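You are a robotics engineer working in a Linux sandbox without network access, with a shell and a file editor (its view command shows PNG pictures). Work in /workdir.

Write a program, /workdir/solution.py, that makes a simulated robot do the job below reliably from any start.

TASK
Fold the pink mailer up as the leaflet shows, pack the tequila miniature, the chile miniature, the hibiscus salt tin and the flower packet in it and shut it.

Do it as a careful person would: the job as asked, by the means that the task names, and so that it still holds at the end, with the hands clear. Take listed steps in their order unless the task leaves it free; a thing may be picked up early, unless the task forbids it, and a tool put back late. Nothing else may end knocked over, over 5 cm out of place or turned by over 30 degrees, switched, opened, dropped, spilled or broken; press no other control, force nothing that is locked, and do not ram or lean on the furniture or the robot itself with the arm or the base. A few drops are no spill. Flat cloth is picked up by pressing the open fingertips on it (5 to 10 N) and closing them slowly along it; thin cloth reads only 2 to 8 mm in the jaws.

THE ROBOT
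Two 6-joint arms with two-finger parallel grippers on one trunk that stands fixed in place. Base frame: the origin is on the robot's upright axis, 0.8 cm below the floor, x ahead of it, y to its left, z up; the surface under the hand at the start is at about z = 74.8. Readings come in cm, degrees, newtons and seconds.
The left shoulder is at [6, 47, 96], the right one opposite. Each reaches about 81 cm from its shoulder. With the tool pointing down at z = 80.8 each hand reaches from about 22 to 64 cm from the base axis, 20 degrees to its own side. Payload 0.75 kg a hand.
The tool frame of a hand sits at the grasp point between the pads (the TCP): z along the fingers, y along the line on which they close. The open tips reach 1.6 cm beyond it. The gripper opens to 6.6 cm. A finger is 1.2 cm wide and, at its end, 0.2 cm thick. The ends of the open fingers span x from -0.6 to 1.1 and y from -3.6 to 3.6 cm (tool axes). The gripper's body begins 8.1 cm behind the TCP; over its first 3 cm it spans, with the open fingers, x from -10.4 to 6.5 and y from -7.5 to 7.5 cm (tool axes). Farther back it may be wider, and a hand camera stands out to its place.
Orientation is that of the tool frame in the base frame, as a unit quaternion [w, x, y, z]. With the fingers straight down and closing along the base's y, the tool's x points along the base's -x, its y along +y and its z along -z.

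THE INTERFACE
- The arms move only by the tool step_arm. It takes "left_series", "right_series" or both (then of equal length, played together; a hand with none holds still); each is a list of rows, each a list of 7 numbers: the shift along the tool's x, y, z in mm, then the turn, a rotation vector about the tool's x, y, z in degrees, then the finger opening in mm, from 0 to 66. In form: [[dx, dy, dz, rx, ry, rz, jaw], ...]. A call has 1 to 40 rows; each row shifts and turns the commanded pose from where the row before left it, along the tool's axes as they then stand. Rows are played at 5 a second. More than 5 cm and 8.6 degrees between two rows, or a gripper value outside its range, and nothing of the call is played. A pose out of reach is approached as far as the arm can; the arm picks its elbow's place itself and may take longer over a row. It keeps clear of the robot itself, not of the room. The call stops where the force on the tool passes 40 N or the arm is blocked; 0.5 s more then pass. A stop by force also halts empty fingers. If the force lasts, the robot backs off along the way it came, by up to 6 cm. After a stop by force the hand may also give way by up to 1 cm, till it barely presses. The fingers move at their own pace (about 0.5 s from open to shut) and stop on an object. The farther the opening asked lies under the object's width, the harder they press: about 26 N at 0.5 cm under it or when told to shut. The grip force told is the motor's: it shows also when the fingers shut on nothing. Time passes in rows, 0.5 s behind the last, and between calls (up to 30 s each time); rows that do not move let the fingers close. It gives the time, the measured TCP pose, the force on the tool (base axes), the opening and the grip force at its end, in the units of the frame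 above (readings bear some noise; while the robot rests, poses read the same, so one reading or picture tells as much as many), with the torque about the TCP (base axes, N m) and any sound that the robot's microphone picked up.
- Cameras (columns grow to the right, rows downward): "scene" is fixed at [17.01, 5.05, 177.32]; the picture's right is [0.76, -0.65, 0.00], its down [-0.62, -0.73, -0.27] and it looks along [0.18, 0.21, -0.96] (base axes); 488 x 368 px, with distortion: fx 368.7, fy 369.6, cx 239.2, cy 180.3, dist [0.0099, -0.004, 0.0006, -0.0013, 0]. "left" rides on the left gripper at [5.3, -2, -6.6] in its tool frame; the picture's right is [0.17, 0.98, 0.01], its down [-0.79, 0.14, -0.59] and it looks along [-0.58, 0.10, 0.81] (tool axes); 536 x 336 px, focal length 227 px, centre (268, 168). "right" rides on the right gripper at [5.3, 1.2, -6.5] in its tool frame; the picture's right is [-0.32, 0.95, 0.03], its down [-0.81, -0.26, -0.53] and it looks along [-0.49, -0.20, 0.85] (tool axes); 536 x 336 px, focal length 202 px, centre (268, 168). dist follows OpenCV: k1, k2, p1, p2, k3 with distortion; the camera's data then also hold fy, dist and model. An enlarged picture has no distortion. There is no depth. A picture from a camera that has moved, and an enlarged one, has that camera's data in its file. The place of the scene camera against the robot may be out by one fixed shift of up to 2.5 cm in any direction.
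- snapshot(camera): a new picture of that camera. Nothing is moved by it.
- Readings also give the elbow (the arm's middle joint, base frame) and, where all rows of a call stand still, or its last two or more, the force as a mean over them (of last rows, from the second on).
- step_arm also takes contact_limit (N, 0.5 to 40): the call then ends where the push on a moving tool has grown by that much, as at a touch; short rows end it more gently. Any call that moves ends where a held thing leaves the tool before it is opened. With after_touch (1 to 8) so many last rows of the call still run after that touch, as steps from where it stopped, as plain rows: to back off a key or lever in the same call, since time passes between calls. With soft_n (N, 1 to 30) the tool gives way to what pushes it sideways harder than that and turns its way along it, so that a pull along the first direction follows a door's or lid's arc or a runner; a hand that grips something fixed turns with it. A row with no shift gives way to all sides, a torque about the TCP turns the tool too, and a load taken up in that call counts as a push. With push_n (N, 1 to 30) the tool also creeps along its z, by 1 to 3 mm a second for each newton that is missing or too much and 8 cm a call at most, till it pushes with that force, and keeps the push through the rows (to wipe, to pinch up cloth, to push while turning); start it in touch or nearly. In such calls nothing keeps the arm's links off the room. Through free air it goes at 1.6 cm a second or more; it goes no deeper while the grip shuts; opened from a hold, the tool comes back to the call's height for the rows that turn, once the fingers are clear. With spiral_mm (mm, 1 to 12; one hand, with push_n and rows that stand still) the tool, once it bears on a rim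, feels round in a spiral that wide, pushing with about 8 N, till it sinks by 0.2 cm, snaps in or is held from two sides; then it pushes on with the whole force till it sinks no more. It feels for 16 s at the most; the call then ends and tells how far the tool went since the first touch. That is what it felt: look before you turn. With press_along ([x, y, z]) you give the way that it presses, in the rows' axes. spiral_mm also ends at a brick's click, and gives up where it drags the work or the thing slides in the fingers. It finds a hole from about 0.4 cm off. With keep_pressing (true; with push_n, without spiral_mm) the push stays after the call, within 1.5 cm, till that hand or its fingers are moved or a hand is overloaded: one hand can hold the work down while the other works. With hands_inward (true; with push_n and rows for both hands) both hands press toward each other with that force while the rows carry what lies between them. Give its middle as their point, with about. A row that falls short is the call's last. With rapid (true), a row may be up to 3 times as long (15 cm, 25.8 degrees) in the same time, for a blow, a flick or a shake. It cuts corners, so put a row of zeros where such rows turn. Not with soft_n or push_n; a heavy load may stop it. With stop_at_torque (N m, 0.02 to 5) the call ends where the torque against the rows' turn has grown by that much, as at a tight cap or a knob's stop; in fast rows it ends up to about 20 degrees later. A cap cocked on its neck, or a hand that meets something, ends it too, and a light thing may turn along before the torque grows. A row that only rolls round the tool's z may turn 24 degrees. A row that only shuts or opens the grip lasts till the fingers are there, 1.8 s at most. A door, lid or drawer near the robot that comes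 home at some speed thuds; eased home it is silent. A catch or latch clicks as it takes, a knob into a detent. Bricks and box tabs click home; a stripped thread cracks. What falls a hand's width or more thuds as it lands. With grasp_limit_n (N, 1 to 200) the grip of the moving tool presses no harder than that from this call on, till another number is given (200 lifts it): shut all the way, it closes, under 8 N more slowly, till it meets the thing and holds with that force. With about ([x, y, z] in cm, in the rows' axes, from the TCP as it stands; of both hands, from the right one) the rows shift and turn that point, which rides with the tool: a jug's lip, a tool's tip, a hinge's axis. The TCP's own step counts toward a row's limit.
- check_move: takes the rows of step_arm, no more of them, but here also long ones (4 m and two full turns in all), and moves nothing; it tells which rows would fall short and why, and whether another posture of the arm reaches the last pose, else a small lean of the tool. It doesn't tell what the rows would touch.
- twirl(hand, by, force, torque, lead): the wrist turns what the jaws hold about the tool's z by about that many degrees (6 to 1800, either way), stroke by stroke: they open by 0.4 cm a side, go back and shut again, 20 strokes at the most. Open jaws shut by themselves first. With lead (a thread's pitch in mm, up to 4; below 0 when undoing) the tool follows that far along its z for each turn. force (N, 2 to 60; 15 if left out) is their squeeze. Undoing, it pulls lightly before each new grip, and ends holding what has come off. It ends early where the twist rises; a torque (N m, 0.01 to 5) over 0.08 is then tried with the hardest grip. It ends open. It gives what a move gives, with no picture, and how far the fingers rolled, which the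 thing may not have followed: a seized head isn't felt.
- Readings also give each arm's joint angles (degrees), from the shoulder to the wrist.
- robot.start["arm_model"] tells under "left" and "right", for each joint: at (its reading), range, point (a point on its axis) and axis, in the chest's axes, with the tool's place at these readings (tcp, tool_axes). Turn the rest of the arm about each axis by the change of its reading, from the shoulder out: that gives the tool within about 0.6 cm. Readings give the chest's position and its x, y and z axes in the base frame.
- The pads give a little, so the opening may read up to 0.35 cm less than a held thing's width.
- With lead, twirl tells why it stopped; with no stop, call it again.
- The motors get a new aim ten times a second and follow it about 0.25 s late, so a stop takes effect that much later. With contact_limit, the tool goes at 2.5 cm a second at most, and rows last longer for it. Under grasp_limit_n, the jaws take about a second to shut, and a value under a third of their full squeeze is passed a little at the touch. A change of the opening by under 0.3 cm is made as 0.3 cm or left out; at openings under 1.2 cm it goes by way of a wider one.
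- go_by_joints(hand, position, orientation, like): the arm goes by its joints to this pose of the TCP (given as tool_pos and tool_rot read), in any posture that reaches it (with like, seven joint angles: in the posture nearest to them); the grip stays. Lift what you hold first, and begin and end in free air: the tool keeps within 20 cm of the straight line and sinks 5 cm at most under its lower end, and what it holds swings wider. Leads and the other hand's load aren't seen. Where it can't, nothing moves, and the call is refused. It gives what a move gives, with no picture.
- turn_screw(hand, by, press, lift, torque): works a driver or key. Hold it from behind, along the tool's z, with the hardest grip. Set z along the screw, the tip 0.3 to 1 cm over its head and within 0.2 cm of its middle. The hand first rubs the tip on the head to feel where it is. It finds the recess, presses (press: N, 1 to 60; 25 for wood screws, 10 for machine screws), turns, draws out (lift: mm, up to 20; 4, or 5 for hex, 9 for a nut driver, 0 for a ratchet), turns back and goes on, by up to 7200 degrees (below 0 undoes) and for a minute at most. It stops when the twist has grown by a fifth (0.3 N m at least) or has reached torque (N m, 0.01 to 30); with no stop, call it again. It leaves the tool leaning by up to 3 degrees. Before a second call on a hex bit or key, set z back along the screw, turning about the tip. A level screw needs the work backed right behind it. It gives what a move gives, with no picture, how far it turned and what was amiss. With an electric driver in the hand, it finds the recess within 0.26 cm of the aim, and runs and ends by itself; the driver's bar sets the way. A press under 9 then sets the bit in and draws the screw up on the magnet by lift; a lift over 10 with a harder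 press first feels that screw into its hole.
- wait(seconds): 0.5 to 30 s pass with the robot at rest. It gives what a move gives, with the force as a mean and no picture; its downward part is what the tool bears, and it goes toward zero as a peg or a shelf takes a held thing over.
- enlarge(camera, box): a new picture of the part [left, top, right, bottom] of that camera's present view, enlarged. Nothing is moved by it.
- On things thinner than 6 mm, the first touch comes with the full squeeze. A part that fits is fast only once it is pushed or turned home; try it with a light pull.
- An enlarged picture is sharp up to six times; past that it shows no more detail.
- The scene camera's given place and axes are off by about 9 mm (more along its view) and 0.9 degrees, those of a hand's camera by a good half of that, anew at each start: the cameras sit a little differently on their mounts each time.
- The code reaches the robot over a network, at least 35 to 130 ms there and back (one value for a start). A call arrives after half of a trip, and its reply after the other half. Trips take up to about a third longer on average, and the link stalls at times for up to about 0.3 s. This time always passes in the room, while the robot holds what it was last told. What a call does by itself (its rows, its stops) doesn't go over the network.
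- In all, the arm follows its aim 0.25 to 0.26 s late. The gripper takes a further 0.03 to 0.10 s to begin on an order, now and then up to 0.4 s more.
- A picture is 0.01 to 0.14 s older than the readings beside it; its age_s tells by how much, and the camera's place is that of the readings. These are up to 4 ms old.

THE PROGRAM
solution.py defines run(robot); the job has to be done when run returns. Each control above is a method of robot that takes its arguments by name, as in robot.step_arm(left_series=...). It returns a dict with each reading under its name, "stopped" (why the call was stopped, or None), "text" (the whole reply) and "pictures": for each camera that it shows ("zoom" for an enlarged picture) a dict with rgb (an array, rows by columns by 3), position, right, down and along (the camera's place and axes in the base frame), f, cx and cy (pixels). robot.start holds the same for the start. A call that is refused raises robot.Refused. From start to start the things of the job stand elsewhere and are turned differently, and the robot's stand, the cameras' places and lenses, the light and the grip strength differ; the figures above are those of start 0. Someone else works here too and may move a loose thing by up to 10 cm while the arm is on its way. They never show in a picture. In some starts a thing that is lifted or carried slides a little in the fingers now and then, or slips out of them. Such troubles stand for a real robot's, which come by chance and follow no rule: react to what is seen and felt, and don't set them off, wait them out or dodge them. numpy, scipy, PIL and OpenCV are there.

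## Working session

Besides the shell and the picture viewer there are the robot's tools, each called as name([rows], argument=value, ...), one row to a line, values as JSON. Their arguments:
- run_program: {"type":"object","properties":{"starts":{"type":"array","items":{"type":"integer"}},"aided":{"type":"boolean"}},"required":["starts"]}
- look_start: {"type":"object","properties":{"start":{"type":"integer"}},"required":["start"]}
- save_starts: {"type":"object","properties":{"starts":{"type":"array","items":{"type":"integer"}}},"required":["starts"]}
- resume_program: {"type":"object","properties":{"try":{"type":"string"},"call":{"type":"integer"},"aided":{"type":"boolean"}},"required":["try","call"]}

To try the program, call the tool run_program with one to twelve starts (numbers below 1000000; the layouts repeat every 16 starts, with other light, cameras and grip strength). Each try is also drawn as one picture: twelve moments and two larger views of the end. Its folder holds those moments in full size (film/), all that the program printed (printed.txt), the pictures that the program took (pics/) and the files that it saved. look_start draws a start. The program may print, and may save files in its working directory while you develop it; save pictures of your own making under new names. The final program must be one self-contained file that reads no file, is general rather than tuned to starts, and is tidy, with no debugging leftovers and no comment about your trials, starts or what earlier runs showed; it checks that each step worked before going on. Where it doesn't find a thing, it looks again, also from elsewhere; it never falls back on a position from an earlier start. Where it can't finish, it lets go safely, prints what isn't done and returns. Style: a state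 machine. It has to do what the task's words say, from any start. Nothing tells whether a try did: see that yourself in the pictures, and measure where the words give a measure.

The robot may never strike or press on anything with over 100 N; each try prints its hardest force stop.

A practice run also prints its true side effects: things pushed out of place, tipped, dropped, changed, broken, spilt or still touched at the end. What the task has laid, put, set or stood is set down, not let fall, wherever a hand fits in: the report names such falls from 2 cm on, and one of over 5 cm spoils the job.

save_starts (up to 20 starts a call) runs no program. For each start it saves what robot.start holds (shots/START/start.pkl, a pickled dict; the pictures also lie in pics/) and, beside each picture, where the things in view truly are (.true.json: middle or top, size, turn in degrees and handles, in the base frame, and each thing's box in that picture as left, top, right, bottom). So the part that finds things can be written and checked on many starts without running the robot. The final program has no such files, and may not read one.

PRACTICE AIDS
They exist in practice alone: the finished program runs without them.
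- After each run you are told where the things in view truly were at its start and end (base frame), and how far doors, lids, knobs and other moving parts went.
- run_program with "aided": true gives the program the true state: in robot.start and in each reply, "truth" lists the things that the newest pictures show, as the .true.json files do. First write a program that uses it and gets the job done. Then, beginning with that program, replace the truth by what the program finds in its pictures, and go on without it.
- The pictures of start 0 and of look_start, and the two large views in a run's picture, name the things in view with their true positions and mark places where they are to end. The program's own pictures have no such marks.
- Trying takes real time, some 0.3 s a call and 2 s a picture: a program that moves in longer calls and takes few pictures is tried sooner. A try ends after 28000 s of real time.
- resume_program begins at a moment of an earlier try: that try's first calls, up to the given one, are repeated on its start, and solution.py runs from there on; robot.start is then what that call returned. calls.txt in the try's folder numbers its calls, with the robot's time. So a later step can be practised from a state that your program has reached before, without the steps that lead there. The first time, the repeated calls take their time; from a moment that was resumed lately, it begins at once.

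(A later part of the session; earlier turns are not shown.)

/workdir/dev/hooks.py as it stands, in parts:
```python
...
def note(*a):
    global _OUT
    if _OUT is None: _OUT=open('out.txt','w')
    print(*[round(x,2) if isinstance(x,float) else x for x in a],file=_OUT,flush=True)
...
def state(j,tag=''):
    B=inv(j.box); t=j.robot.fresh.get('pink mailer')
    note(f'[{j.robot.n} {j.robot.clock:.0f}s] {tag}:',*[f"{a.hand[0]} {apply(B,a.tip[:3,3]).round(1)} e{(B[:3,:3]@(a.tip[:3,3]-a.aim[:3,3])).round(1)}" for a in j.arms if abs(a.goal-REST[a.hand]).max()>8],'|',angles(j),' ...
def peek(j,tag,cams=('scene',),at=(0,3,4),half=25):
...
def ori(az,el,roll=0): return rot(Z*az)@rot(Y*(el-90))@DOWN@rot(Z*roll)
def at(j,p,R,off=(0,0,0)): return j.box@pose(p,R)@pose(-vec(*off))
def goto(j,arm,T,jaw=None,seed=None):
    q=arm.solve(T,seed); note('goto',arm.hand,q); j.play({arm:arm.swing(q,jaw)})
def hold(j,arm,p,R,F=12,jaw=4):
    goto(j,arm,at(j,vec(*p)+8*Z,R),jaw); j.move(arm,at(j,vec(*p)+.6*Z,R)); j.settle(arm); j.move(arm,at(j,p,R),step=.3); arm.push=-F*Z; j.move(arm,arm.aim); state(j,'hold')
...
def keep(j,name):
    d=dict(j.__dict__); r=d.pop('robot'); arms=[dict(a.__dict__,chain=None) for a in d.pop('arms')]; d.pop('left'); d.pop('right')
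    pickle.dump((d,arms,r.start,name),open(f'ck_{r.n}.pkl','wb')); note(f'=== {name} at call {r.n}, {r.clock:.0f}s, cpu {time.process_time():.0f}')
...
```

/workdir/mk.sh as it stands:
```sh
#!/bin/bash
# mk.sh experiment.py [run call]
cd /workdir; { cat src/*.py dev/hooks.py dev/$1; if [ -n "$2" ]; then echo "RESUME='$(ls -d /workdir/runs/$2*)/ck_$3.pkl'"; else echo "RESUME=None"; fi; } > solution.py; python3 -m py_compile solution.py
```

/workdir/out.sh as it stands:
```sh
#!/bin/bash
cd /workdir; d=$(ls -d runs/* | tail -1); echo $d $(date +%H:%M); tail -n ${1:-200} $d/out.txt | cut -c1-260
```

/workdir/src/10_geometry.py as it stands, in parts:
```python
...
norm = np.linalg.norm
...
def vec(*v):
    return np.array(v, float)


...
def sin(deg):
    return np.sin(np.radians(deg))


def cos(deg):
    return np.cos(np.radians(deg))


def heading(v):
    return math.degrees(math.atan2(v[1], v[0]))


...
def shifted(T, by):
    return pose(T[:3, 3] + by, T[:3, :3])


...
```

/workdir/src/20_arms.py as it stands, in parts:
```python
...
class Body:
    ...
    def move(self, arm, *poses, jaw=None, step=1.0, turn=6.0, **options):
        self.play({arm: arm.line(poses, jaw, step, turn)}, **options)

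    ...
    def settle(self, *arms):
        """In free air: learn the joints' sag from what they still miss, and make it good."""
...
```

View /workdir/start0/pics/000_scene.png

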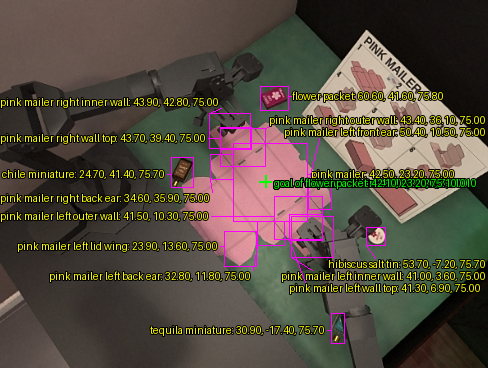

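```bash
cd /workdir && python3 -c "
import json
d=json.load(open('shots/6/pics/000_scene.true.json'))
for t in (d if isinstance(d,list) else d.get('things',d)): print(json.dumps(t)[:420])
"; ls v; ls runs/009_start6; ls runs
```

```text
{"name": "pink mailer", "centre": [33.6, 8.9, 74.7], "size": [19.6, 11.8, 0.3], "yaw": -71.0, "tilt": 0, "foot_top_z": [74.6, 74.9], "box": [166, 220, 285, 292]}
{"name": "tequila miniature", "centre": [23.4, -11.4, 75.5], "size": [3.8, 7.9, 1.9], "yaw": 0.0, "tilt": 0, "foot_top_z": [74.6, 76.5], "box": [161, 312, 197, 367]}
{"name": "pink mailer inside", "top": [34.0, 9.0, 74.9], "size": [15.2, 9.1], "yaw": -71.0}
{"name": "chile miniature", "centre": [33.5, 52.6, 75.5], "size": [3.8, 7.9, 1.9], "yaw": 29.0, "tilt": 0, "foot_top_z": [74.6, 76.5], "box": [175, 155, 201, 171]}
{"name": "hibiscus salt tin", "centre": [56.0, 29.7, 75.4], "size": [4.8, 4.8, 1.7], "yaw": 24.0, "tilt": 0, "foot_top_z": [74.6, 76.3], "box": [290, 181, 312, 196]}
{"name": "flower packet", "centre": [50.0, -9.4, 75.5], "size": [4.4, 6.4, 1.8], "yaw": -162.0, "tilt": 0, "foot_top_z": [74.6, 76.4], "box": [332, 276, 388, 318]}
{"name": "pink mailer right outer wall", "centre": [37.9, -3.3, 74.7], "moves": "turns", "axis": [-0.94, -0.33, 0.0], "pivot": [36.8, -0.4, 74.7], "now": -0.0, "shut_open": [90.0, 0.0], "box": [223, 267, 311, 315]}
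{"name": "pink mailer right wall top", "centre": [39.0, -6.5, 74.7], "moves": "turns", "axis": [-0.94, -0.33, 0.0], "pivot": [38.9, -6.2, 74.7], "now": 0.0, "shut_open": [90.0, 0.0], "box": [248, 286, 311, 316]}
{"name": "pink mailer right front ear", "centre": [29.3, -5.5, 74.7], "handles": [[30.3, -7.3, 74.7]], "moves": "turns", "axis": [-0.94, -0.33, 0.0], "pivot": [28.2, -3.1, 74.7], "now": -0.0, "shut_open": [90.0, 0.0], "box": [188, 291, 239, 322]}
{"name": "pink mailer right inner wall", "centre": [40.1, -9.7, 74.7], "handles": [[40.8, -11.8, 74.7]], "moves": "turns", "axis": [-0.94, -0.33, 0.0], "pivot": [39.1, -6.8, 74.7], "now": 0.0, "shut_open": [90.0, 0.0], "box": [250, 288, 338, 340]}
{"name": "pink mailer right back ear", "centre": [45.9, 0.3, 74.7], "handles": [[46.2, -1.8, 74.7]], "moves": "turns", "axis": [-0.94, -0.33, 0.0], "pivot": [45.2, 2.9, 74.7], "now": 0.0, "shut_open": [90.0, 0.0], "box": [286, 255, 327, 282]}
{"name": "pink mailer front wall", "centre": [25.2, 5.9, 74.7], "moves": "turns", "axis": [-0.33, 0.94, 0.0], "pivot": [28.0, 6.9, 74.7], "now": 0.0, "shut_open": [90.0, 0.0], "box": [136, 238, 222, 306]}
{"name": "pink mailer back wall", "centre": [42.1, 11.8, 74.7], "moves": "turns", "axis": [0.33, -0.94, 0.0], "pivot": [39.2, 10.8, 74.7], "now": -0.0, "shut_open": [90.0, 0.0], "box": [223, 213, 312, 266]}
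{"name": "pink mailer right lid wing", "centre": [54.1, 4.4, 74.7], "handles": [[55.9, 2.8, 74.7]], "moves": "turns", "axis": [-0.94, -0.33, 0.0], "pivot": [53.1, 6.5, 74.7], "now": 0.0, "shut_open": [90.0, 0.0], "box": [310, 235, 368, 259]}
{"name": "pink mailer left inner wall", "centre": [27.1, 27.4, 74.7], "handles": [[26.4, 29.5, 74.7]], "moves": "turns", "axis": [0.94, 0.33, 0.0], "pivot": [28.1, 24.5, 74.7], "now": 0.0, "shut_open": [90.0, 0.0], "box": [144, 198, 204, 223]}
{"name": "pink mailer left back ear", "centre": [37.9, 23.2, 74.7], "handles": [[36.9, 25.0, 74.7]], "moves": "turns", "axis": [0.94, 0.33, 0.0], "pivot": [39.0, 20.8, 74.7], "now": 0.0, "shut_open": [90.0, 0.0], "box": [212, 206, 247, 220]}
a.png
all.png
b.png
cal.pkl
rect_raw.png
calls.txt
film
film.png
log.pkl
out.txt
pics
printed.txt
solution.py
002_start3
003_start1
004_start10
004_start6
005_start10
005_start14
005_start6
006_start10
007_start6
008_start6
009_start6
```

```bash
cd /workdir && cat > dev/x3.py <<'EOF'
def experiment(j,name):
    L,A=j.arms
    hold(j,L,(-3,0,0),ori(20,75,0))
    def trial(tag,edge,el,roll,lift=.7,into=.3):
        e=vec(*edge,0); R=ori(180,el,roll); off=(0,-3.5*np.sign(roll),0); P=lambda x,z: at(j,e+[x,0,z],R,off)
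        goto(j,A,P(.4,5),6.6); j.move(A,P(.4,.3)); j.settle(A); peek(j,tag+' above',['right'])
        j.move(A,P(.4,-.3),step=.2); A.push=-4*Z; j.move(A,A.aim); state(j,tag+' down'); note(A.force)
        for x in (0,-into,-2*into):
            j.move(A,P(x,-.3),step=.15); state(j,tag+f' in {x}'); note(A.force)
        peek(j,tag,['right'])
        A.push=0*Z
        for z in (0,.3,.7,1.2,2):
            j.move(A,P(-2*into,z),step=.15); state(j,f'{tag} lift {z}')
        peek(j,tag,['right'])
        j.move(A,P(.6,2),step=.3); peek(j,'released',['right'])
        j.move(A,P(.6,-.3),step=.3); state(j,'down again')
        for x in (0,-.5,-1,-1.5):
            j.move(A,P(x,-.25),step=.15); state(j,tag+f' in {x}'); note(A.force)
        peek(j,tag,['right','scene'])
        keep(j,'under')
    trial('A',(22.7,0),50,90)
EOF
./mk.sh x3.py 007 40
```

```text
(no output)
```

resume_program(try="007_start6", call=40, aided=true)

```text
start 6: the program ran to its end; ended at 118 s after 32 calls; force stops 0; side effects: kit box is still touched; kit box right inner is still touched; picture: runs/010_start6/film.png
truly, at the start (base frame, cm): pink mailer middle [33.6, 8.9, 74.7], turned -71.0 degrees; tequila miniature middle [23.4, -11.4, 75.5], turned 0.0 degrees; pink mailer inside top [34.0, 9.0, 74.9], turned -71.0 degrees; chile miniature middle [33.5, 52.6, 75.5], turned 29.0 degrees; hibiscus salt tin middle [56.0, 29.7, 75.4], turned 24.0 degrees; flower packet middle [50.0, -9.4, 75.5], turned -162.0 degrees; pink mailer right outer wall middle [37.9, -3.3, 74.7], turned to -0.0 degrees (shut 90.0, open 0.0); pink mailer right wall top middle [39.0, -6.5, 74.7], turned to 0.0 degrees (shut 90.0, open 0.0); pink mailer right front ear middle [29.3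, -5.5, 74.7], turned to -0.0 degrees (shut 90.0, open 0.0); pink mailer right inner wall middle [40.1, -9.7, 74.7], turned to 0.0 degrees (shut 90.0, open 0.0); pink mailer right back ear middle [45.9, 0.3, 74.7], turned to 0.0 degrees (shut 90.0, open 0.0); pink mailer front wall middle [25.2, 5.9, 74.7], turned to 0.0 degrees (shut 90.0, open 0.0); pink mailer back wall middle [42.1, 11.8, 74.7], turned to -0.0 degrees (shut 90.0, open 0.0); pink mailer right lid wing middle [54.1, 4.4, 74.7], turned to 0.0 degrees (shut 90.0, open 0.0); pink mailer left inner wall middle [27.1, 27.4, 74.7], turned to 0.0 degrees (shut 90.0, open 0.0); pink mailer left back ear middle [37.9, 23.2, 74.7], turned to 0.0 degrees (shut 90.0, open 0.0)
truly, at the end (base frame, cm): pink mailer middle [33.6, 8.9, 74.7], turned -71.0 degrees; tequila miniature middle [23.4, -11.4, 75.5], turned 0.0 degrees; pink mailer inside top [34.0, 9.0, 74.9], turned -71.0 degrees; chile miniature middle [33.5, 52.6, 75.5], turned 29.0 degrees; hibiscus salt tin middle [56.0, 29.7, 75.4], turned 24.0 degrees; flower packet middle [50.0, -9.4, 75.5], turned -162.0 degrees; pink mailer right inner wall middle [40.1, -9.6, 74.7], turned to 0.0 degrees (shut 90.0, open 0.0); pink mailer right wall top middle [39.0, -6.5, 74.7], turned to -0.0 degrees (shut 90.0, open 0.0); pink mailer right outer wall middle [37.8, -3.3, 74.7], turned to 0.0 degrees (shut 90.0, open 0.0); pink mailer front wall middle [25.2, 6.0, 74.7], turned to 0.0 degrees (shut 90.0, open 0.0); pink mailer back wall middle [42.0, 11.9, 74.7], turned to 0.0 degrees (shut 90.0, open 0.0); pink mailer left outer wall middle [29.3, 21.1, 74.7], turned to 0.0 degrees (shut 90.0, open 0.0); pink mailer right back ear middle [45.9, 0.4, 74.7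], turned to 0.0 degrees (shut 90.0, open 0.0); pink mailer left back ear middle [37.9, 23.3, 74.7], turned to 0.0 degrees (shut 90.0, open 0.0); pink mailer left front ear middle [21.3, 17.4, 74.7], turned to 0.0 degrees (shut 90.0, open 0.0); pink mailer left wall top middle [28.2, 24.3, 74.7], turned to -0.0 degrees (shut 90.0, open 0.0)
truly, parts that move: pink mailer right outer wall turns from 90 (shut) to 0 (open) degrees: -0 at the start, -0 to -0 on the way, 0 at the end; pink mailer right wall top turns from 90 (shut) to 0 (open) degrees: 0 at the start, 0 to 0 on the way, -0 at the end; pink mailer right front ear turns from 90 (shut) to 0 (open) degrees: -0 at the start, -0 to -0 on the way, 0 at the end; pink mailer right inner wall turns from 90 (shut) to 0 (open) degrees: 0 at the start, 0 to 0 on the way, 0 at the end; pink mailer right back ear turns from 90 (shut) to 0 (open) degrees: 0 at the start, 0 to 0 on the way, 0 at the end; pink mailer front wall turns from 90 (shut) to 0 (open) degrees: 0 at the start, 0 to 0 on the way, 0 at the end; pink mailer back wall turns from 90 (shut) to 0 (open) degrees: -0 at the start, -0 to -0 on the way, 0 at the end; pink mailer right lid wing turns from 90 (shut) to 0 (open) degrees: 0 at the start, 0 to 0 on the way, 0 at the end
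```

```bash
cd /workdir && ./out.sh && ./sheet.py last : 3 500
```

```text
runs/010_start6 01:33
resumed surveyed [(array([ 34.17,  42.88, 106.77]), [34.17, 42.87, 106.78]), (array([ 24.28, -23.47, 109.51]), [24.29, -23.46, 109.53])]
goto left [ 53.47  18.48 110.19  -1.23  36.4    3.68]
[46 89s] hold: l [-2.9  0.2  0.1] e[0.1 0.2 0.1] |  | [33.6, 8.9, 74.7] -71.0 0
goto right [ 31.4   34.87  93.27  50.4   54.69 -19.46]
[51 96s] A above: l [-2.9  0.2  0.1] e[0.1 0.2 0.1] r [20.3  0.1  2.6] e[-0.1  0.1  0.1] |  | [33.6, 8.9, 74.7] -71.0 0
[53 98s] A down: l [-2.9  0.2  0.1] e[0.1 0.2 0.1] r [20.4 -0.1  2.1] e[-0.  -0.1  0.1] |  | [33.6, 8.9, 74.7] -71.0 0
[-6.  -3.6  9.3]
[54 99s] A in 0: l [-2.9  0.2  0.1] e[0.1 0.2 0.1] r [20.4 -0.   2.1] e[ 0.4 -0.   0.1] |  | [33.6, 8.9, 74.7] -71.0 0
[-8.9 -7.2  9.8]
[55 100s] A in -0.3: l [-2.9  0.2  0.1] e[0.1 0.2 0.1] r [20.4 -0.   2.1] e[ 0.6 -0.   0.1] |  | [33.6, 8.9, 74.7] -71.0 0
[-11.1 -10.9  11. ]
[56 101s] A in -0.6: l [-2.9  0.2  0.1] e[0.1 0.2 0.1] r [20.3  0.1  2.1] e[0.9 0.1 0.1] |  | [33.6, 8.9, 74.7] -71.0 0
[-11.2 -12.6  12.3]
[57 101s] A: l [-2.9  0.2  0.1] e[0.1 0.2 0.1] r [20.3  0.1  2.1] e[0.9 0.1 0.1] |  | [33.6, 8.9, 74.7] -71.0 0
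[58 102s] A lift 0: l [-2.9  0.2  0.1] e[0.1 0.2 0.1] r [19.9  0.3  2.3] e[0.5 0.3 0. ] |  | [33.6, 8.9, 74.7] -71.0 0
[59 104s] A lift 0.3: l [-2.9  0.2  0.1] e[0.1 0.2 0.1] r [19.3  0.1  2.6] e[-0.1  0.1  0.1] |  | [33.6, 8.9, 74.7] -71.0 0
[60 105s] A lift 0.7: l [-2.9  0.2  0.1] e[0.1 0.2 0.1] r [19.3  0.1  3.1] e[-0.1  0.1  0.2] |  | [33.6, 8.9, 74.7] -71.0 0
[61 106s] A lift 1.2: l [-2.9  0.2  0.1] e[0.1 0.2 0.1] r [19.3 -0.   3.5] e[-0.1 -0.   0.1] |  | [33.6, 8.9, 74.7] -71.0 0
[62 108s] A lift 2: l [-2.9  0.2  0.1] e[0.1 0.2 0.1] r [19.4 -0.2  4.2] e[-0.1 -0.2 -0. ] |  | [33.6, 8.9, 74.7] -71.0 0
[63 108s] A: l [-2.9  0.2  0.1] e[0.1 0.2 0.1] r [19.4 -0.2  4.2] e[-0.1 -0.2 -0. ] |  | [33.6, 8.9, 74.7] -71.0 0
[65 110s] released: l [-2.9  0.2  0.1] e[0.1 0.2 0.1] r [20.5 -0.1  4.3] e[-0.1 -0.1  0. ] |  | [33.6, 8.9, 74.7] -71.0 0
[66 112s] down again: l [-2.9  0.2  0.1] e[0.1 0.2 0.1] r [20.4  0.3  2.1] e[-0.2  0.3  0.1] |  | [33.6, 8.9, 74.7] -71.0 0
[67 114s] A in 0: l [-2.9  0.2  0.1] e[0.1 0.2 0.1] r [20.4  0.5  2.1] e[0.4 0.5 0.1] |  | [33.6, 8.9, 74.7] -71.0 0
[-2.3 -3.8  2.9]
[68 115s] A in -0.5: l [-2.9  0.2  0.1] e[0.1 0.2 0.1] r [20.   0.4  2.1] e[0.5 0.4 0.1] |  | [33.6, 8.9, 74.7] -71.0 0
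[-5.7 -5.8  2.7]
[69 117s] A in -1: l [-2.9  0.2  0.1] e[0.1 0.2 0.1] r [20.   0.7  2.1] e[1.  0.7 0.1] |  | [33.6, 8.9, 74.7] -71.0 0
[-6.5 -7.8  3.6]
[70 118s] A in -1.5: l [-2.9  0.2  0.1] e[0.1 0.2 0.1] r [20.   0.9  2.1] e[1.4 0.9 0.1] |  | [33.6, 8.9, 74.7] -71.0 0
[-5.8 -9.3  4.3]
[72 118s] A: l [-2.9  0.2  0.1] e[0.1 0.2 0.1] r [20.   0.9  2.1] e[1.4 0.9 0.1] |  | [33.6, 8.9, 74.7] -71.0 0
=== under at call 72, 118s, cpu 0
/workdir/runs/010_start6 6
```

View /workdir/v/a.png

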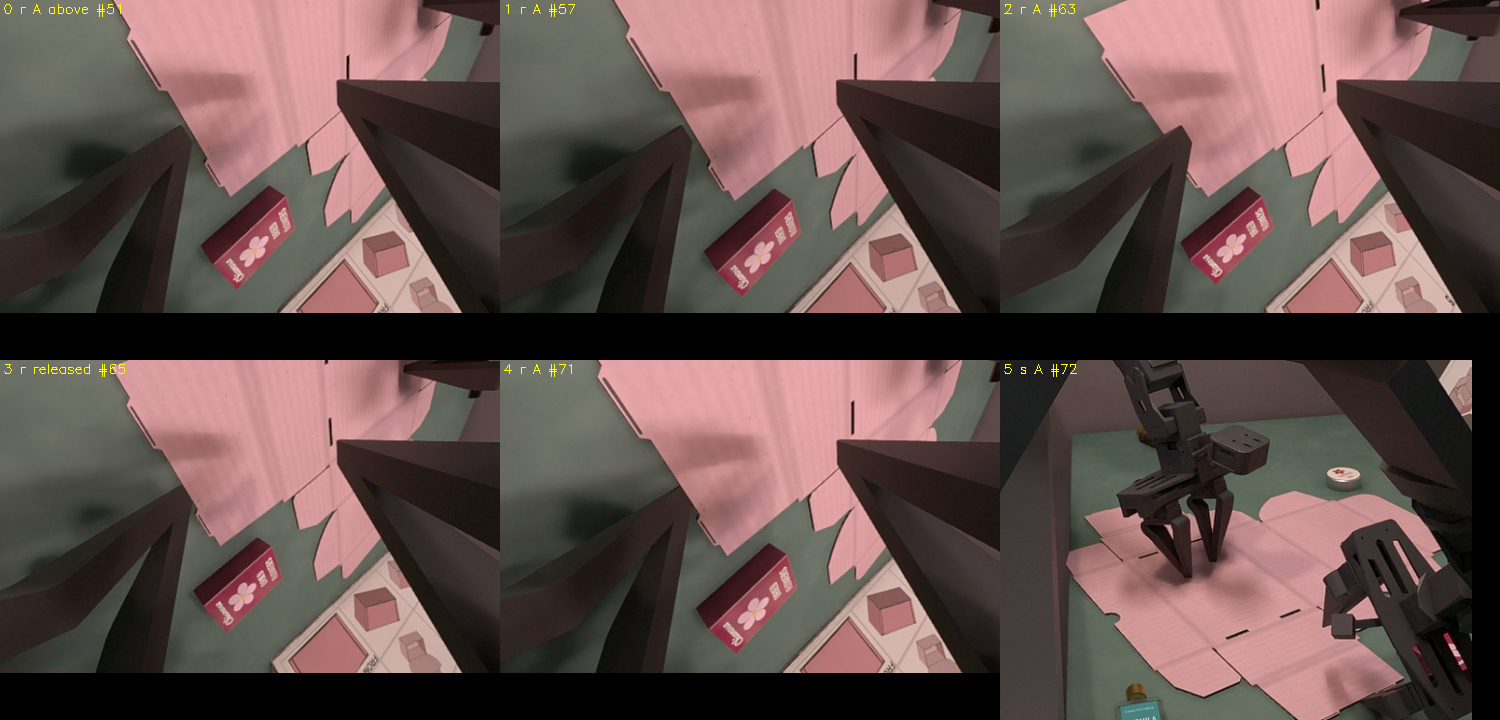

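```bash
cd /workdir && cat > dev/x4.py <<'EOF'
def experiment(j,name):
    L,A=j.arms
    e=vec(22.7,0,0); R=ori(180,50,90); off=(0,-3.5,0); P=lambda x,z: at(j,e+[x,0,z],R,off)
    peek(j,'s',['right'])
    for z in (-.1,.1,.3,.5,.8,1.2,2):
        j.move(A,P(-1.3,z),step=.15); state(j,f'lift {z}'); note(A.force)
        if z in (.5,2): peek(j,f'z{z}',['right'])
    keep(j,'lifted')
EOF
./mk.sh x4.py 010 72
```

```text
(no output)
```

resume_program(try="010_start6", call=72, aided=true)

```text
start 6: the program ran to its end; ended at 127 s after 10 calls; force stops 0; side effects: kit box is still touched; picture: runs/011_start6/film.png
truly, at the start (base frame, cm): pink mailer middle [33.6, 8.9, 74.7], turned -71.0 degrees; tequila miniature middle [23.4, -11.4, 75.5], turned 0.0 degrees; pink mailer inside top [34.0, 9.0, 74.9], turned -71.0 degrees; chile miniature middle [33.5, 52.6, 75.5], turned 29.0 degrees; hibiscus salt tin middle [56.0, 29.7, 75.4], turned 24.0 degrees; flower packet middle [50.0, -9.4, 75.5], turned -162.0 degrees; pink mailer right outer wall middle [37.9, -3.3, 74.7], turned to -0.0 degrees (shut 90.0, open 0.0); pink mailer right wall top middle [39.0, -6.5, 74.7], turned to 0.0 degrees (shut 90.0, open 0.0); pink mailer right front ear middle [29.3, -5.5, 74.7], turned to -0.0 degrees (shut 90.0, open 0.0); pink mailer right inner wall middle [40.1, -9.7, 74.7], turned to 0.0 degrees (shut 90.0, open 0.0); pink mailer right back ear middle [45.9, 0.3, 74.7], turned to 0.0 degrees (shut 90.0, open 0.0); pink mailer front wall middle [25.2, 5.9, 74.7], turned to 0.0 degrees (shut 90.0, open 0.0); pink mailer back wall middle [42.1, 11.8, 74.7], turned to -0.0 degrees (shut 90.0, open 0.0); pink mailer right lid wing middle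 [54.1, 4.4, 74.7], turned to 0.0 degrees (shut 90.0, open 0.0); pink mailer left inner wall middle [27.1, 27.4, 74.7], turned to 0.0 degrees (shut 90.0, open 0.0); pink mailer left back ear middle [37.9, 23.2, 74.7], turned to 0.0 degrees (shut 90.0, open 0.0)
truly, at the end (base frame, cm): pink mailer middle [33.6, 8.9, 74.7], turned -71.0 degrees; tequila miniature middle [23.4, -11.4, 75.5], turned 0.0 degrees; pink mailer inside top [34.0, 9.0, 74.9], turned -71.0 degrees; chile miniature middle [33.5, 52.6, 75.5], turned 29.0 degrees; hibiscus salt tin middle [56.0, 29.7, 75.4], turned 24.0 degrees; flower packet middle [50.0, -9.4, 75.5], turned -162.0 degrees; pink mailer right inner wall middle [40.1, -9.6, 74.7], turned to 0.0 degrees (shut 90.0, open 0.0); pink mailer right wall top middle [39.0, -6.5, 74.7], turned to -0.0 degrees (shut 90.0, open 0.0); pink mailer right outer wall middle [37.8, -3.3, 74.7], turned to 0.0 degrees (shut 90.0, open 0.0); pink mailer front wall middle [25.2, 6.0, 74.7], turned to 0.0 degrees (shut 90.0, open 0.0); pink mailer back wall middle [42.0, 11.9, 74.7], turned to -0.0 degrees (shut 90.0, open 0.0); pink mailer left outer wall middle [29.3, 21.1, 74.7], turned to 0.0 degrees (shut 90.0, open 0.0); pink mailer right back ear middle [45.9, 0.4, 74.7], turned to 0.0 degrees (shut 90.0, open 0.0); pink mailer left back ear middle [37.9, 23.3, 74.7], turned to 0.0 degrees (shut 90.0, open 0.0); pink mailer left front ear middle [21.3, 17.4, 74.7], turned to 0.0 degrees (shut 90.0, open 0.0); pink mailer right front ear middle [29.3, -5.4, 74.7], turned to 0.0 degrees (shut 90.0, open 0.0)
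truly, parts that move: pink mailer right outer wall turns from 90 (shut) to 0 (open) degrees: -0 at the start, -0 to -0 on the way, 0 at the end; pink mailer right wall top turns from 90 (shut) to 0 (open) degrees: 0 at the start, 0 to 0 on the way, -0 at the end; pink mailer right front ear turns from 90 (shut) to 0 (open) degrees: -0 at the start, -0 to -0 on the way, 0 at the end; pink mailer right inner wall turns from 90 (shut) to 0 (open) degrees: 0 at the start, 0 to 0 on the way, 0 at the end; pink mailer right back ear turns from 90 (shut) to 0 (open) degrees: 0 at the start, 0 to 0 on the way, 0 at the end; pink mailer front wall turns from 90 (shut) to 0 (open) degrees: 0 at the start, 0 to 0 on the way, 0 at the end; pink mailer back wall turns from 90 (shut) to 0 (open) degrees: -0 at the start, -0 to -0 on the way, -0 at the end; pink mailer right lid wing turns from 90 (shut) to 0 (open) degrees: 0 at the start, 0 to 0 on the way, 0 at the end
```

```bash
cd /workdir && ./out.sh && ./sheet.py last : 3 500
```

```text
runs/011_start6 01:35
resumed under [(array([32.92, 12.12, 76.8 ]), [32.94, 12.12, 76.81]), (array([ 41.54, -10.53,  77.95]), [41.53, -10.54, 77.97])]
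[73 118s] s: l [-2.9  0.2  0.1] e[0.1 0.2 0.1] r [20.   0.9  2.1] e[1.4 0.9 0.1] |  | [33.6, 8.9, 74.7] -71.0 0
[74 120s] lift -0.1: l [-2.9  0.2  0.1] e[0.1 0.2 0.1] r [20.   0.7  2.1] e[ 1.3  0.7 -0.1] |  | [33.6, 8.9, 74.7] -71.0 0
[ 8.2  1.8 -5.2]
[75 121s] lift 0.1: l [-2.9  0.2  0.1] e[0.1 0.2 0.1] r [20.   0.5  2.1] e[ 1.3  0.5 -0.2] |  | [33.6, 8.9, 74.7] -71.0 0
[ 9.   1.4 -5.2]
[76 122s] lift 0.3: l [-2.9  0.2  0.1] e[0.1 0.2 0.1] r [19.9  0.4  2.3] e[ 1.2  0.4 -0.3] |  | [33.6, 8.9, 74.7] -71.0 0
[ 6.9  1.3 -4.7]
[77 123s] lift 0.5: l [-2.9  0.2  0.1] e[0.1 0.2 0.1] r [19.  -0.2  2.4] e[ 0.2 -0.2 -0.3] |  | [33.6, 8.9, 74.7] -71.0 0
[ 2.7  1.  -5.2]
[78 123s] z0.5: l [-2.9  0.2  0.1] e[0.1 0.2 0.1] r [19.  -0.2  2.4] e[ 0.2 -0.2 -0.3] |  | [33.6, 8.9, 74.7] -71.0 0
[79 124s] lift 0.8: l [-2.9  0.2  0.1] e[0.1 0.2 0.1] r [19.  -0.3  2.6] e[ 0.3 -0.3 -0.4] |  | [33.6, 8.9, 74.7] -71.0 0
[ 0.5  0.  -5. ]
[80 125s] lift 1.2: l [-2.9  0.2  0.1] e[0.1 0.2 0.1] r [18.9 -0.2  3.1] e[ 0.2 -0.2 -0.4] |  | [33.6, 8.9, 74.7] -71.0 0
[ 1.5  1.6 -4.4]
[81 127s] lift 2: l [-2.9  0.2  0.1] e[0.1 0.2 0.1] r [18.9 -0.1  3.9] e[ 0.2 -0.1 -0.3] |  | [33.6, 8.9, 74.7] -71.0 0
[ 3.4  2.3 -4.3]
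[82 127s] z2: l [-2.9  0.2  0.1] e[0.1 0.2 0.1] r [18.9 -0.1  3.9] e[ 0.2 -0.1 -0.3] |  | [33.6, 8.9, 74.7] -71.0 0
=== lifted at call 82, 127s, cpu 0
/workdir/runs/011_start6 3
```

```bash
cd /workdir && cat runs/008_start6/out.txt | cut -c1-200 | head -40; cat > dev/x4.py <<'EOF'
def hz(j,n):
    t=j.robot.fresh.get(n); return t and t['handles'][0][2]
def experiment(j,name):
    L,A=j.arms
    B=j.box[:3,:3]
    def trial(tag,el,F,step,up=1.5,down=3):
        e=vec(22.7,0,0); R=ori(180,el,90); off=(0,-3.5,0); P=lambda x,z: at(j,e+[x,0,z],R,off)
        A.push=0*Z
        j.move(A,shifted(A.aim,B@vec(2,0,.5)),P(.3,1.5),P(.2,.3)); j.settle(A)
        j.move(A,P(.15,-.3),step=.2); 
        A.push=B@vec(-F,0,-down); j.move(A,P(0,-.3),P(0,-.3)); state(j,tag+' pushed'); note(A.force@B,hz(j,'right inner wall'))
        A.push=B@vec(-F,0,0); j.move(A,P(-.1,up),step=step); peek(j,tag+' up',['right']); note(A.force@B,hz(j,'right inner wall'))
        return hz(j,'right inner wall')>75.3
    peek(j,'s',['right'])
    for a in [('A',50,10,.6),('B',50,18,.6),('C',75,10,.6),('D',75,18,.6),('E',88,12,.6),('F',35,12,.6)]:
        if trial(*a): break
    keep(j,'lifted')
EOF
./mk.sh x4.py 010 72
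```

```text
resumed surveyed [(array([ 34.17,  42.88, 106.77]), [34.17, 42.87, 106.78]), (array([ 24.28, -23.47, 109.51]), [24.29, -23.46, 109.53])]
goto right [60.95 45.7  61.5   1.04 57.87 -3.89]
[45 88s] hold: r [3.9 0.3 0.2] e[-0.1  0.3  0.2] |  | [33.6, 8.9, 74.7] -71.0 0
goto left [ 37.7    2.22 141.75   0.07  36.06  56.96]
[51 97s] A push -0.5: l [-23.5  -0.1  -0.3] e[-0.1 -0.1  0. ] r [3.9 0.3 0.2] e[-0.1  0.3  0.2] |  | [33.6, 8.9, 74.7] -71.0 0
[-23.49  -0.05  -0.27] [-2.8  3.6  3. ]
[52 98s] A push 0: l [-23.5  -0.   -0.3] e[-0.6 -0.  -0. ] r [3.9 0.3 0.2] e[-0.1  0.3  0.2] |  | [33.6, 8.9, 74.7] -71.0 0
[-23.48  -0.04  -0.35] [-7.3  9.  12.9]
[53 99s] A push 0.3: l [-23.5  -0.   -0.3] e[-0.9 -0.  -0. ] r [3.9 0.3 0.2] e[-0.1  0.3  0.2] |  | [33.6, 8.9, 74.7] -71.0 0
[-23.48  -0.04  -0.35] [-8.  12.1 17.2]
[54 100s] A push 0.6: l [-23.5  -0.   -0.3] e[-1.2 -0.  -0. ] r [3.9 0.3 0.2] e[-0.1  0.3  0.2] |  | [33.6, 8.9, 74.7] -71.0 0
[-23.48  -0.03  -0.34] [-9.2 15.5 21.6]
[55 100s] A: l [-23.5  -0.   -0.3] e[-1.2 -0.  -0. ] r [3.9 0.3 0.2] e[-0.1  0.3  0.2] |  | [33.6, 8.9, 74.7] -71.0 0
[56 102s] A lift 4: l [-22.6   0.2  -0. ] e[-0.3  0.2 -0.1] r [4.  0.3 0.2] e[-0.   0.3  0.2] |  | [33.6, 8.8, 74.7] -71.0 0
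[57 103s] A lift 8: l [-22.6   0.2   0.4] e[-0.3  0.2 -0.2] r [4.  0.3 0.2] e[-0.   0.3  0.2] | LIW=1 LOW=1 LWT=1 | [33.6, 8.8, 74.7] -71.0 0
[58 104s] A lift 15: l [-22.1   0.1   1.2] e[-0.   0.1 -0. ] r [4.  0.3 0.2] e[-0.   0.3  0.2] | LIW=1 LWT=1 | [33.6, 8.8, 74.7] -71.0 0
[59 106s] A lift 25: l [-21.8  -0.    2.3] e[-0.1 -0.   0. ] r [4.  0.3 0.2] e[-0.   0.3  0.2] | LIW=1 LWT=1 | [33.6, 8.8, 74.7] -71.0 0
[60 106s] A: l [-21.8  -0.    2.3] e[-0.1 -0.   0. ] r [4.  0.3 0.2] e[-0.   0.3  0.2] | LIW=1 LWT=1 | [33.6, 8.8, 74.7] -71.0 0
[61 109s] released: l [-25.   -0.    7.1] e[-0.1 -0.   0.1] r [4.  0.3 0.2] e[-0.   0.3  0.2] | LIW=1 LWT=1 | [33.6, 8.8, 74.7] -71.0 0
goto left [ 12.57   0.38 160.72  92.47  29.19 -55.62]
[66 116s] B push -0.5: l [-24.    0.1  -0.3] e[-0.6  0.1  0. ] r [4.  0.4 0.2] e[-0.   0.4  0.2] | LIW=1 LWT=1 | [33.6, 8.8, 74.7] -71.0 0
[-23.98   0.08  -0.27] [-12.2  18.3  25. ]
   >> 67 stopped in row 3 (left hand): the force on the tool passed its limit at 57 N (the readings are from after the stop); the commanded pose is now the measured one
Traceback (most recent call last):
  File "solution.py", line 544, in run
    robot.job=j; experiment(j,name)
                 ~~~~~~~~~~^^^^^^^^
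  File "solution.py", line 564, in experiment
    trial('B',(-22.9,0),6,ori(0,55,-90),0,(0,0,0))
    ~~~~~^^^^^^^^^^^^^^^^^^^^^^^^^^^^^^^^^^^^^^^^^
  File "solution.py", line 556, in trial
    for d in (-.5,0,.3,.6): j.move(L,at(j,e+[d,0,-.3],R,off),step=.2); state(j,f'{tag} push {d}'); note(apply(inv(j.box)@L.tip,off),L.force)
                            ~~~~~~^^^^^^^^^^^^^^^^^^^^^^^^^^^^^^^^^^^
  File "solution.py", line 259, in move
    self.play({arm: arm.line(poses, jaw, step, turn)}, **options)
    ~~~~~~~~~^^^^^^^^^^^^^^^^^^^^^^^^^^^^^^^^^^^^^^^^^^^^^^^^^^^^
  File "solution.py", line 256, in play
    raise Trouble(reply['stopped'])
<run_path>.Trouble: stopped in row 3 (left hand): the force on the tool passed its limit at 57 N (the readings are from after the stop); the commanded pose is now the measured one
```

resume_program(try="010_start6", call=72, aided=true)

```text
start 6: the program ran to its end; ended at 133 s after 14 calls; force stops 0; side effects: kit box is still touched; kit box right inner is still touched; picture: runs/012_start6/film.png
truly, at the start (base frame, cm): pink mailer middle [33.6, 8.9, 74.7], turned -71.0 degrees; tequila miniature middle [23.4, -11.4, 75.5], turned 0.0 degrees; pink mailer inside top [34.0, 9.0, 74.9], turned -71.0 degrees; chile miniature middle [33.5, 52.6, 75.5], turned 29.0 degrees; hibiscus salt tin middle [56.0, 29.7, 75.4], turned 24.0 degrees; flower packet middle [50.0, -9.4, 75.5], turned -162.0 degrees; pink mailer right outer wall middle [37.9, -3.3, 74.7], turned to -0.0 degrees (shut 90.0, open 0.0); pink mailer right wall top middle [39.0, -6.5, 74.7], turned to 0.0 degrees (shut 90.0, open 0.0); pink mailer right front ear middle [29.3, -5.5, 74.7], turned to -0.0 degrees (shut 90.0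, open 0.0); pink mailer right inner wall middle [40.1, -9.7, 74.7], turned to 0.0 degrees (shut 90.0, open 0.0); pink mailer right back ear middle [45.9, 0.3, 74.7], turned to 0.0 degrees (shut 90.0, open 0.0); pink mailer front wall middle [25.2, 5.9, 74.7], turned to 0.0 degrees (shut 90.0, open 0.0); pink mailer back wall middle [42.1, 11.8, 74.7], turned to -0.0 degrees (shut 90.0, open 0.0); pink mailer right lid wing middle [54.1, 4.4, 74.7], turned to 0.0 degrees (shut 90.0, open 0.0); pink mailer left inner wall middle [27.1, 27.4, 74.7], turned to 0.0 degrees (shut 90.0, open 0.0); pink mailer left back ear middle [37.9, 23.2, 74.7], turned to 0.0 degrees (shut 90.0, open 0.0)
truly, at the end (base frame, cm): pink mailer middle [33.5, 9.0, 74.7], turned -71.0 degrees; tequila miniature middle [23.4, -11.4, 75.5], turned 0.0 degrees; pink mailer inside top [33.9, 9.1, 74.9], turned -71.0 degrees; chile miniature middle [33.5, 52.6, 75.5], turned 29.0 degrees; hibiscus salt tin middle [56.0, 29.7, 75.4], turned 24.0 degrees; flower packet middle [50.0, -9.4, 75.5], turned -162.0 degrees; pink mailer right inner wall middle [39.8, -9.1, 77.6], turned to 5.6 degrees (shut 90.0, open 0.0); pink mailer right wall top middle [38.8, -6.2, 76.2], turned to 6.4 degrees (shut 90.0, open 0.0); pink mailer right outer wall middle [37.8, -3.1, 75.4], turned to 12.8 degrees (shut 90.0, open 0.0); pink mailer front wall middle [25.1, 6.1, 74.7], turned to 0.0 degrees (shut 90.0, open 0.0); pink mailer back wall middle [42.0, 12.0, 74.7], turned to -0.0 degrees (shut 90.0, open 0.0); pink mailer left outer wall middle [29.3, 21.2, 74.7], turned to 0.0 degrees (shut 90.0, open 0.0); pink mailer right front ear middle [29.2, -5.3, 74.7], turned to 0.0 degrees (shut 90.0, open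 0.0); pink mailer right back ear middle [45.9, 0.5, 74.7], turned to 0.0 degrees (shut 90.0, open 0.0); pink mailer left back ear middle [37.9, 23.3, 74.7], turned to 0.0 degrees (shut 90.0, open 0.0); pink mailer left front ear middle [21.2, 17.5, 74.7], turned to 0.0 degrees (shut 90.0, open 0.0)
truly, parts that move: pink mailer right outer wall turns from 90 (shut) to 0 (open) degrees: -0 at the start, -0 to 12.8 on the way, 12.8 at the end; pink mailer right wall top turns from 90 (shut) to 0 (open) degrees: 0 at the start, 0 to 6.4 on the way, 6.4 at the end; pink mailer right front ear turns from 90 (shut) to 0 (open) degrees: -0 at the start, -0 to -0 on the way, 0 at the end; pink mailer right inner wall turns from 90 (shut) to 0 (open) degrees: 0 at the start, 0 to 5.6 on the way, 5.6 at the end; pink mailer right back ear turns from 90 (shut) to 0 (open) degrees: 0 at the start, 0 to 0 on the way, 0 at the end; pink mailer front wall turns from 90 (shut) to 0 (open) degrees: 0 at the start, 0 to 0 on the way, 0 at the end; pink mailer back wall turns from 90 (shut) to 0 (open) degrees: -0 at the start, -0 to -0 on the way, -0 at the end; pink mailer right lid wing turns from 90 (shut) to 0 (open) degrees: 0 at the start, 0 to 0 on the way, 0 at the end
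```

```bash
cd /workdir && ./out.sh && ./sheet.py last : 3 500
```

```text
runs/012_start6 01:36
resumed under [(array([32.92, 12.12, 76.8 ]), [32.94, 12.12, 76.81]), (array([ 41.54, -10.53,  77.95]), [41.53, -10.54, 77.97])]
[73 118s] s: l [-2.9  0.2  0.1] e[0.1 0.2 0.1] r [20.   0.9  2.1] e[1.4 0.9 0.1] |  | [33.6, 8.9, 74.7] -71.0 0
[78 125s] A pushed: l [-2.9  0.2  0.1] e[0.1 0.2 0.1] r [20.   0.2  2.1] e[-0.1  0.2  0.1] |  | [33.6, 8.9, 74.7] -71.0 0
[ 6.76 -8.21  3.9 ] 74.7
[80 126s] A up: l [-2.9  0.2  0.1] e[0.1 0.2 0.1] r [18.5 -0.4  4.4] e[-1.4 -0.4  0.6] | RWT=1 | [33.6, 8.9, 74.7] -71.0 0
[-1.96  6.2  -5.3 ] 75.0
[84 132s] B pushed: l [-3.   0.2  0.1] e[0.  0.2 0.1] r [18.3 -0.2  2.6] e[-1.7 -0.2  0.6] | RIW=3 ROW=6 RWT=3 | [33.5, 9.0, 74.7] -71.0 0
[ 3.09 -6.6   2.4 ] 76.6
[86 133s] B up: l [-3.   0.2  0.1] e[0.  0.2 0.1] r [17.6 -0.5  4.5] e[-2.3 -0.5  0.8] | RIW=6 ROW=13 RWT=6 | [33.5, 9.0, 74.7] -71.0 0
[-1.47  8.78 -5.6 ] 78.5
=== lifted at call 86, 133s, cpu 0
/workdir/runs/012_start6 3
```

View /workdir/v/a.png

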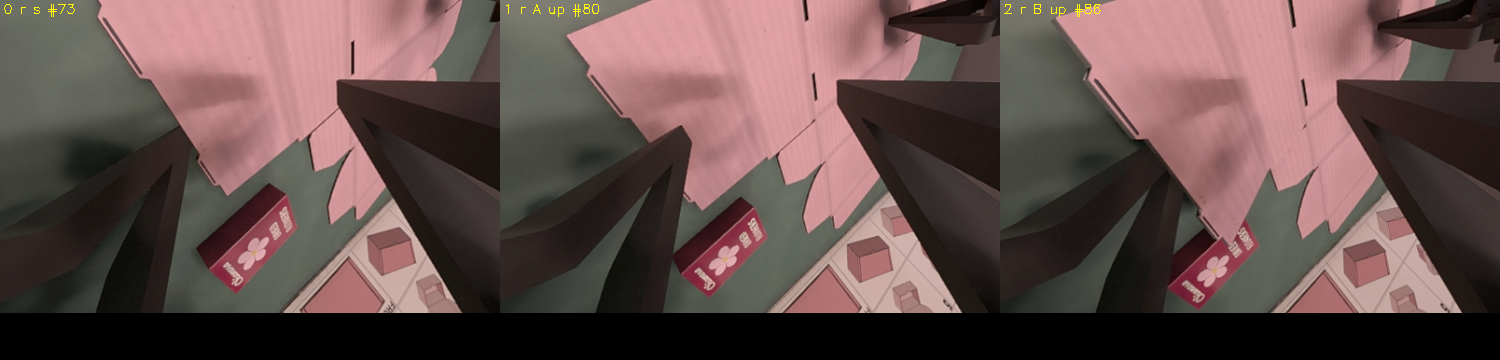

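```bash
cd /workdir && cat > dev/x5.py <<'EOF'
def ang(j,n):
    t=j.robot.truth.get(n); return t['now'] if t else 0
def edge(j,back=0):
    a=np.cumsum([ang(j,'right '+n) for n in('outer wall','wall top','inner wall')])
    return vec(9.87,0,-.15)+sum(l*vec(cos(x),0,sin(x)) for l,x in zip((6.06,.69,6.08-back),a)),a[-1]
def experiment(j,name):
    L,A=j.arms
    B=j.box[:3,:3]
    R=ori(180,50,90); off=(0,-3.5,0); P=lambda p: at(j,p,R,off)
    peek(j,'s',['right'])
    A.push=0*Z
    j.move(A,P(vec(24,0,1)),step=.5); peek(j,'released',['right'])
    j.robot.wait(seconds=5); state(j,'5 s later')
    R=ori(180,42,90); off=(0,0,0)
    j.move(A,P(vec(25,0,3)),jaw=0); j.move(A,P(vec(24,0,.5)))
    for top in (30,60,90,120):
        e,a=edge(j,1.5); n=vec(sin(a),0,-cos(a)); s=e+n*.8; s[2]=max(s[2],0)
        h=vec(9.87,0,0); r=norm(s-h); a0=heading((s-h)[[0,2]])
        if top>60: r=5; a0=ang(j,'right outer wall')-15
        j.move(A,P(h+r*vec(cos(a0),0,sin(a0))+[3,0,0]))
        j.move(A,*[P(h+r*vec(cos(x),0,sin(x))) for x in np.linspace(a0,top,8)],step=.7); peek(j,f'at {top}',['scene']); note(A.force@B)
        j.move(A,*[P(h+r*vec(cos(x),0,sin(x))) for x in np.linspace(top,a0,8)],P(h+r*vec(cos(a0),0,sin(a0))+[4,0,0]),step=1.5); peek(j,'released',['scene'])
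        j.robot.wait(seconds=5); state(j,'5 s later')
        keep(j,str(top))
EOF
./mk.sh x5.py 012 86
```

```text
(no output)
```

resume_program(try="012_start6", call=86, aided=true)

```text
start 6: the program ran to its end; ended at 207 s after 30 calls; force stops 0; side effects: kit box is still touched; kit box right inner is still touched; picture: runs/013_start6/film.png
truly, at the start (base frame, cm): pink mailer middle [33.6, 8.9, 74.7], turned -71.0 degrees; tequila miniature middle [23.4, -11.4, 75.5], turned 0.0 degrees; pink mailer inside top [34.0, 9.0, 74.9], turned -71.0 degrees; chile miniature middle [33.5, 52.6, 75.5], turned 29.0 degrees; hibiscus salt tin middle [56.0, 29.7, 75.4], turned 24.0 degrees; flower packet middle [50.0, -9.4, 75.5], turned -162.0 degrees; pink mailer right outer wall middle [37.9, -3.3, 74.7], turned to -0.0 degrees (shut 90.0, open 0.0); pink mailer right wall top middle [39.0, -6.5, 74.7], turned to 0.0 degrees (shut 90.0, open 0.0); pink mailer right front ear middle [29.3, -5.5, 74.7], turned to -0.0 degrees (shut 90.0, open 0.0); pink mailer right inner wall middle [40.1, -9.7, 74.7], turned to 0.0 degrees (shut 90.0, open 0.0); pink mailer right back ear middle [45.9, 0.3, 74.7], turned to 0.0 degrees (shut 90.0, open 0.0); pink mailer front wall middle [25.2, 5.9, 74.7], turned to 0.0 degrees (shut 90.0, open 0.0); pink mailer back wall middle [42.1, 11.8, 74.7], turned to -0.0 degrees (shut 90.0, open 0.0); pink mailer right lid wing middle [54.1, 4.4, 74.7], turned to 0.0 degrees (shut 90.0, open 0.0); pink mailer left inner wall middle [27.1, 27.4, 74.7], turned to 0.0 degrees (shut 90.0, open 0.0); pink mailer left back ear middle [37.9, 23.2, 74.7], turned to 0.0 degrees (shut 90.0, open 0.0)
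truly, at the end (base frame, cm): pink mailer middle [33.1, 11.3, 74.7], turned -66.0 degrees; tequila miniature middle [23.4, -11.4, 75.5], turned 0.0 degrees; pink mailer inside top [33.5, 11.5, 74.9], turned -66.0 degrees; chile miniature middle [33.5, 52.6, 75.5], turned 29.0 degrees; hibiscus salt tin middle [55.7, 32.5, 75.4], turned 6.0 degrees; flower packet middle [50.2, -9.3, 75.5], turned -165.0 degrees; pink mailer right inner wall middle [41.2, -6.6, 74.7], turned to 0.1 degrees (shut 90.0, open 0.0); pink mailer right wall top middle [39.8, -3.5, 74.7], turned to -0.1 degrees (shut 90.0, open 0.0); pink mailer right outer wall middle [38.4, -0.5, 74.7], turned to 0.0 degrees (shut 90.0, open 0.0); pink mailer front wall middle [25.0, 7.6, 74.7], turned to 0.0 degrees (shut 90.0, open 0.0); pink mailer back wall middle [41.3, 15.0, 74.7], turned to 0.0 degrees (shut 90.0, open 0.0); pink mailer right front ear middle [30.1, -3.4, 74.7], turned to 0.0 degrees (shut 90.0, open 0.0); pink mailer left outer wall middle [27.8, 23.1, 74.7], turned to 0.0 degrees (shut 90.0, open 0.0); pink mailer right back ear middle [46.2, 3.9, 74.7], turned to 0.0 degrees (shut 90.0, open 0.0); pink mailer left front ear middle [20.1, 18.7, 74.7], turned to 0.1 degrees (shut 90.0, open 0.0); pink mailer left back ear middle [36.2, 26.0, 74.7], turned to 0.1 degrees (shut 90.0, open 0.0)
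truly, parts that move: pink mailer right outer wall turns from 90 (shut) to 0 (open) degrees: -0 at the start, -0 to 12.8 on the way, 0 at the end; pink mailer right wall top turns from 90 (shut) to 0 (open) degrees: 0 at the start, -0.1 to 6.4 on the way, -0.1 at the end; pink mailer right front ear turns from 90 (shut) to 0 (open) degrees: -0 at the start, -0 to -0 on the way, 0 at the end; pink mailer right inner wall turns from 90 (shut) to 0 (open) degrees: 0 at the start, 0 to 5.6 on the way, 0.1 at the end; pink mailer right back ear turns from 90 (shut) to 0 (open) degrees: 0 at the start, 0 to 0 on the way, 0 at the end; pink mailer front wall turns from 90 (shut) to 0 (open) degrees: 0 at the start, 0 to 0 on the way, 0 at the end; pink mailer back wall turns from 90 (shut) to 0 (open) degrees: -0 at the start, -0 to -0 on the way, 0 at the end; pink mailer right lid wing turns from 90 (shut) to 0 (open) degrees: 0 at the start, 0 to 0 on the way, 0 at the end
```

```bash
cd /workdir && ./out.sh && ./sheet.py last 2: 4 400
```

```text
runs/013_start6 01:39
resumed lifted [(array([32.91, 12.16, 76.81]), [32.92, 12.14, 76.79]), (array([39.57, -8.78, 80.37]), [39.56, -8.78, 80.37])]
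[87 133s] s: l [-3.   0.2  0.1] e[0.  0.2 0.1] r [17.6 -0.5  4.5] e[-2.3 -0.5  0.8] | RIW=6 ROW=13 RWT=6 | [33.5, 9.0, 74.7] -71.0 0
[89 135s] released: l [-2.9  0.2  0.1] e[0.1 0.2 0.1] r [21.  -0.2  3.3] e[-0.3 -0.2  0. ] |  | [33.5, 9.0, 74.7] -71.0 0
[90 140s] 5 s later: l [-2.9  0.2  0.1] e[0.1 0.2 0.1] r [21.  -0.2  3.3] e[-0.3 -0.2  0. ] |  | [33.5, 9.0, 74.7] -71.0 0
[95 148s] at 30: l [-2.9  0.2  0.1] e[0.1 0.2 0.1] r [19.6  0.   5.7] e[-0.1  0.   0. ] |  | [33.5, 9.0, 74.7] -71.0 0
[-0.1 -0.6 -4.1]
[97 151s] released: l [-2.9  0.2  0.1] e[0.1 0.2 0.1] r [24.9 -0.1  0.2] e[-0.3 -0.1  0.2] |  | [33.5, 9.0, 74.7] -71.0 0
[98 157s] 5 s later: l [-2.9  0.2  0.1] e[0.1 0.2 0.1] r [24.9 -0.1  0.2] e[-0.3 -0.1  0.2] |  | [33.5, 9.0, 74.7] -71.0 0
=== 30 at call 98, 157s, cpu 0
[101 164s] at 60: l [-2.9  0.2  0.1] e[0.1 0.2 0.1] r [15.8  0.1  9.9] e[0.3 0.1 0.1] |  | [33.5, 9.0, 74.7] -71.0 0
[ 1.28  0.93 -4.8 ]
[103 169s] released: l [-2.9  0.2  0.1] e[0.1 0.2 0.1] r [24.8  0.   0.3] e[-0.4  0.   0.3] |  | [33.5, 9.0, 74.7] -71.0 0
[104 174s] 5 s later: l [-2.9  0.2  0.1] e[0.1 0.2 0.1] r [24.8  0.   0.3] e[-0.4  0.   0.3] |  | [33.5, 9.0, 74.7] -71.0 0
=== 60 at call 104, 174s, cpu 0
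[107 181s] at 90: l [-3.3  0.3  0.1] e[-0.3  0.3  0.1] r [10.   0.1  5.1] e[0.2 0.1 0.1] |  | [33.0, 11.5, 74.7] -66.0 0
[ 3.12 -6.5   2.4 ]
[109 184s] released: l [-3.2  0.4  0. ] e[-0.2  0.4  0. ] r [17.5  0.3  0.2] e[-1.2  0.3  1.4] |  | [33.1, 11.4, 74.7] -66.0 0
[110 190s] 5 s later: l [-3.2  0.4  0. ] e[-0.2  0.4  0. ] r [17.5  0.3  0.2] e[-1.2  0.3  1.4] |  | [33.1, 11.4, 74.7] -66.0 0
=== 90 at call 110, 190s, cpu 1
[113 197s] at 120: l [-3.2  0.4  0. ] e[-0.2  0.4  0. ] r [7.4 0.1 4.5] e[0.1 0.1 0.1] |  | [33.1, 11.4, 74.7] -66.0 0
[ 3.42 -7.46  2.5 ]
[115 201s] released: l [-3.2  0.4  0. ] e[-0.2  0.4  0. ] r [17.6  0.1  0.2] e[-1.1  0.1  1.5] |  | [33.1, 11.3, 74.7] -66.0 0
[116 207s] 5 s later: l [-3.2  0.4  0. ] e[-0.2  0.4  0. ] r [17.6  0.1  0.2] e[-1.1  0.1  1.5] |  | [33.1, 11.3, 74.7] -66.0 0
=== 120 at call 116, 207s, cpu 1
/workdir/runs/013_start6 10
```

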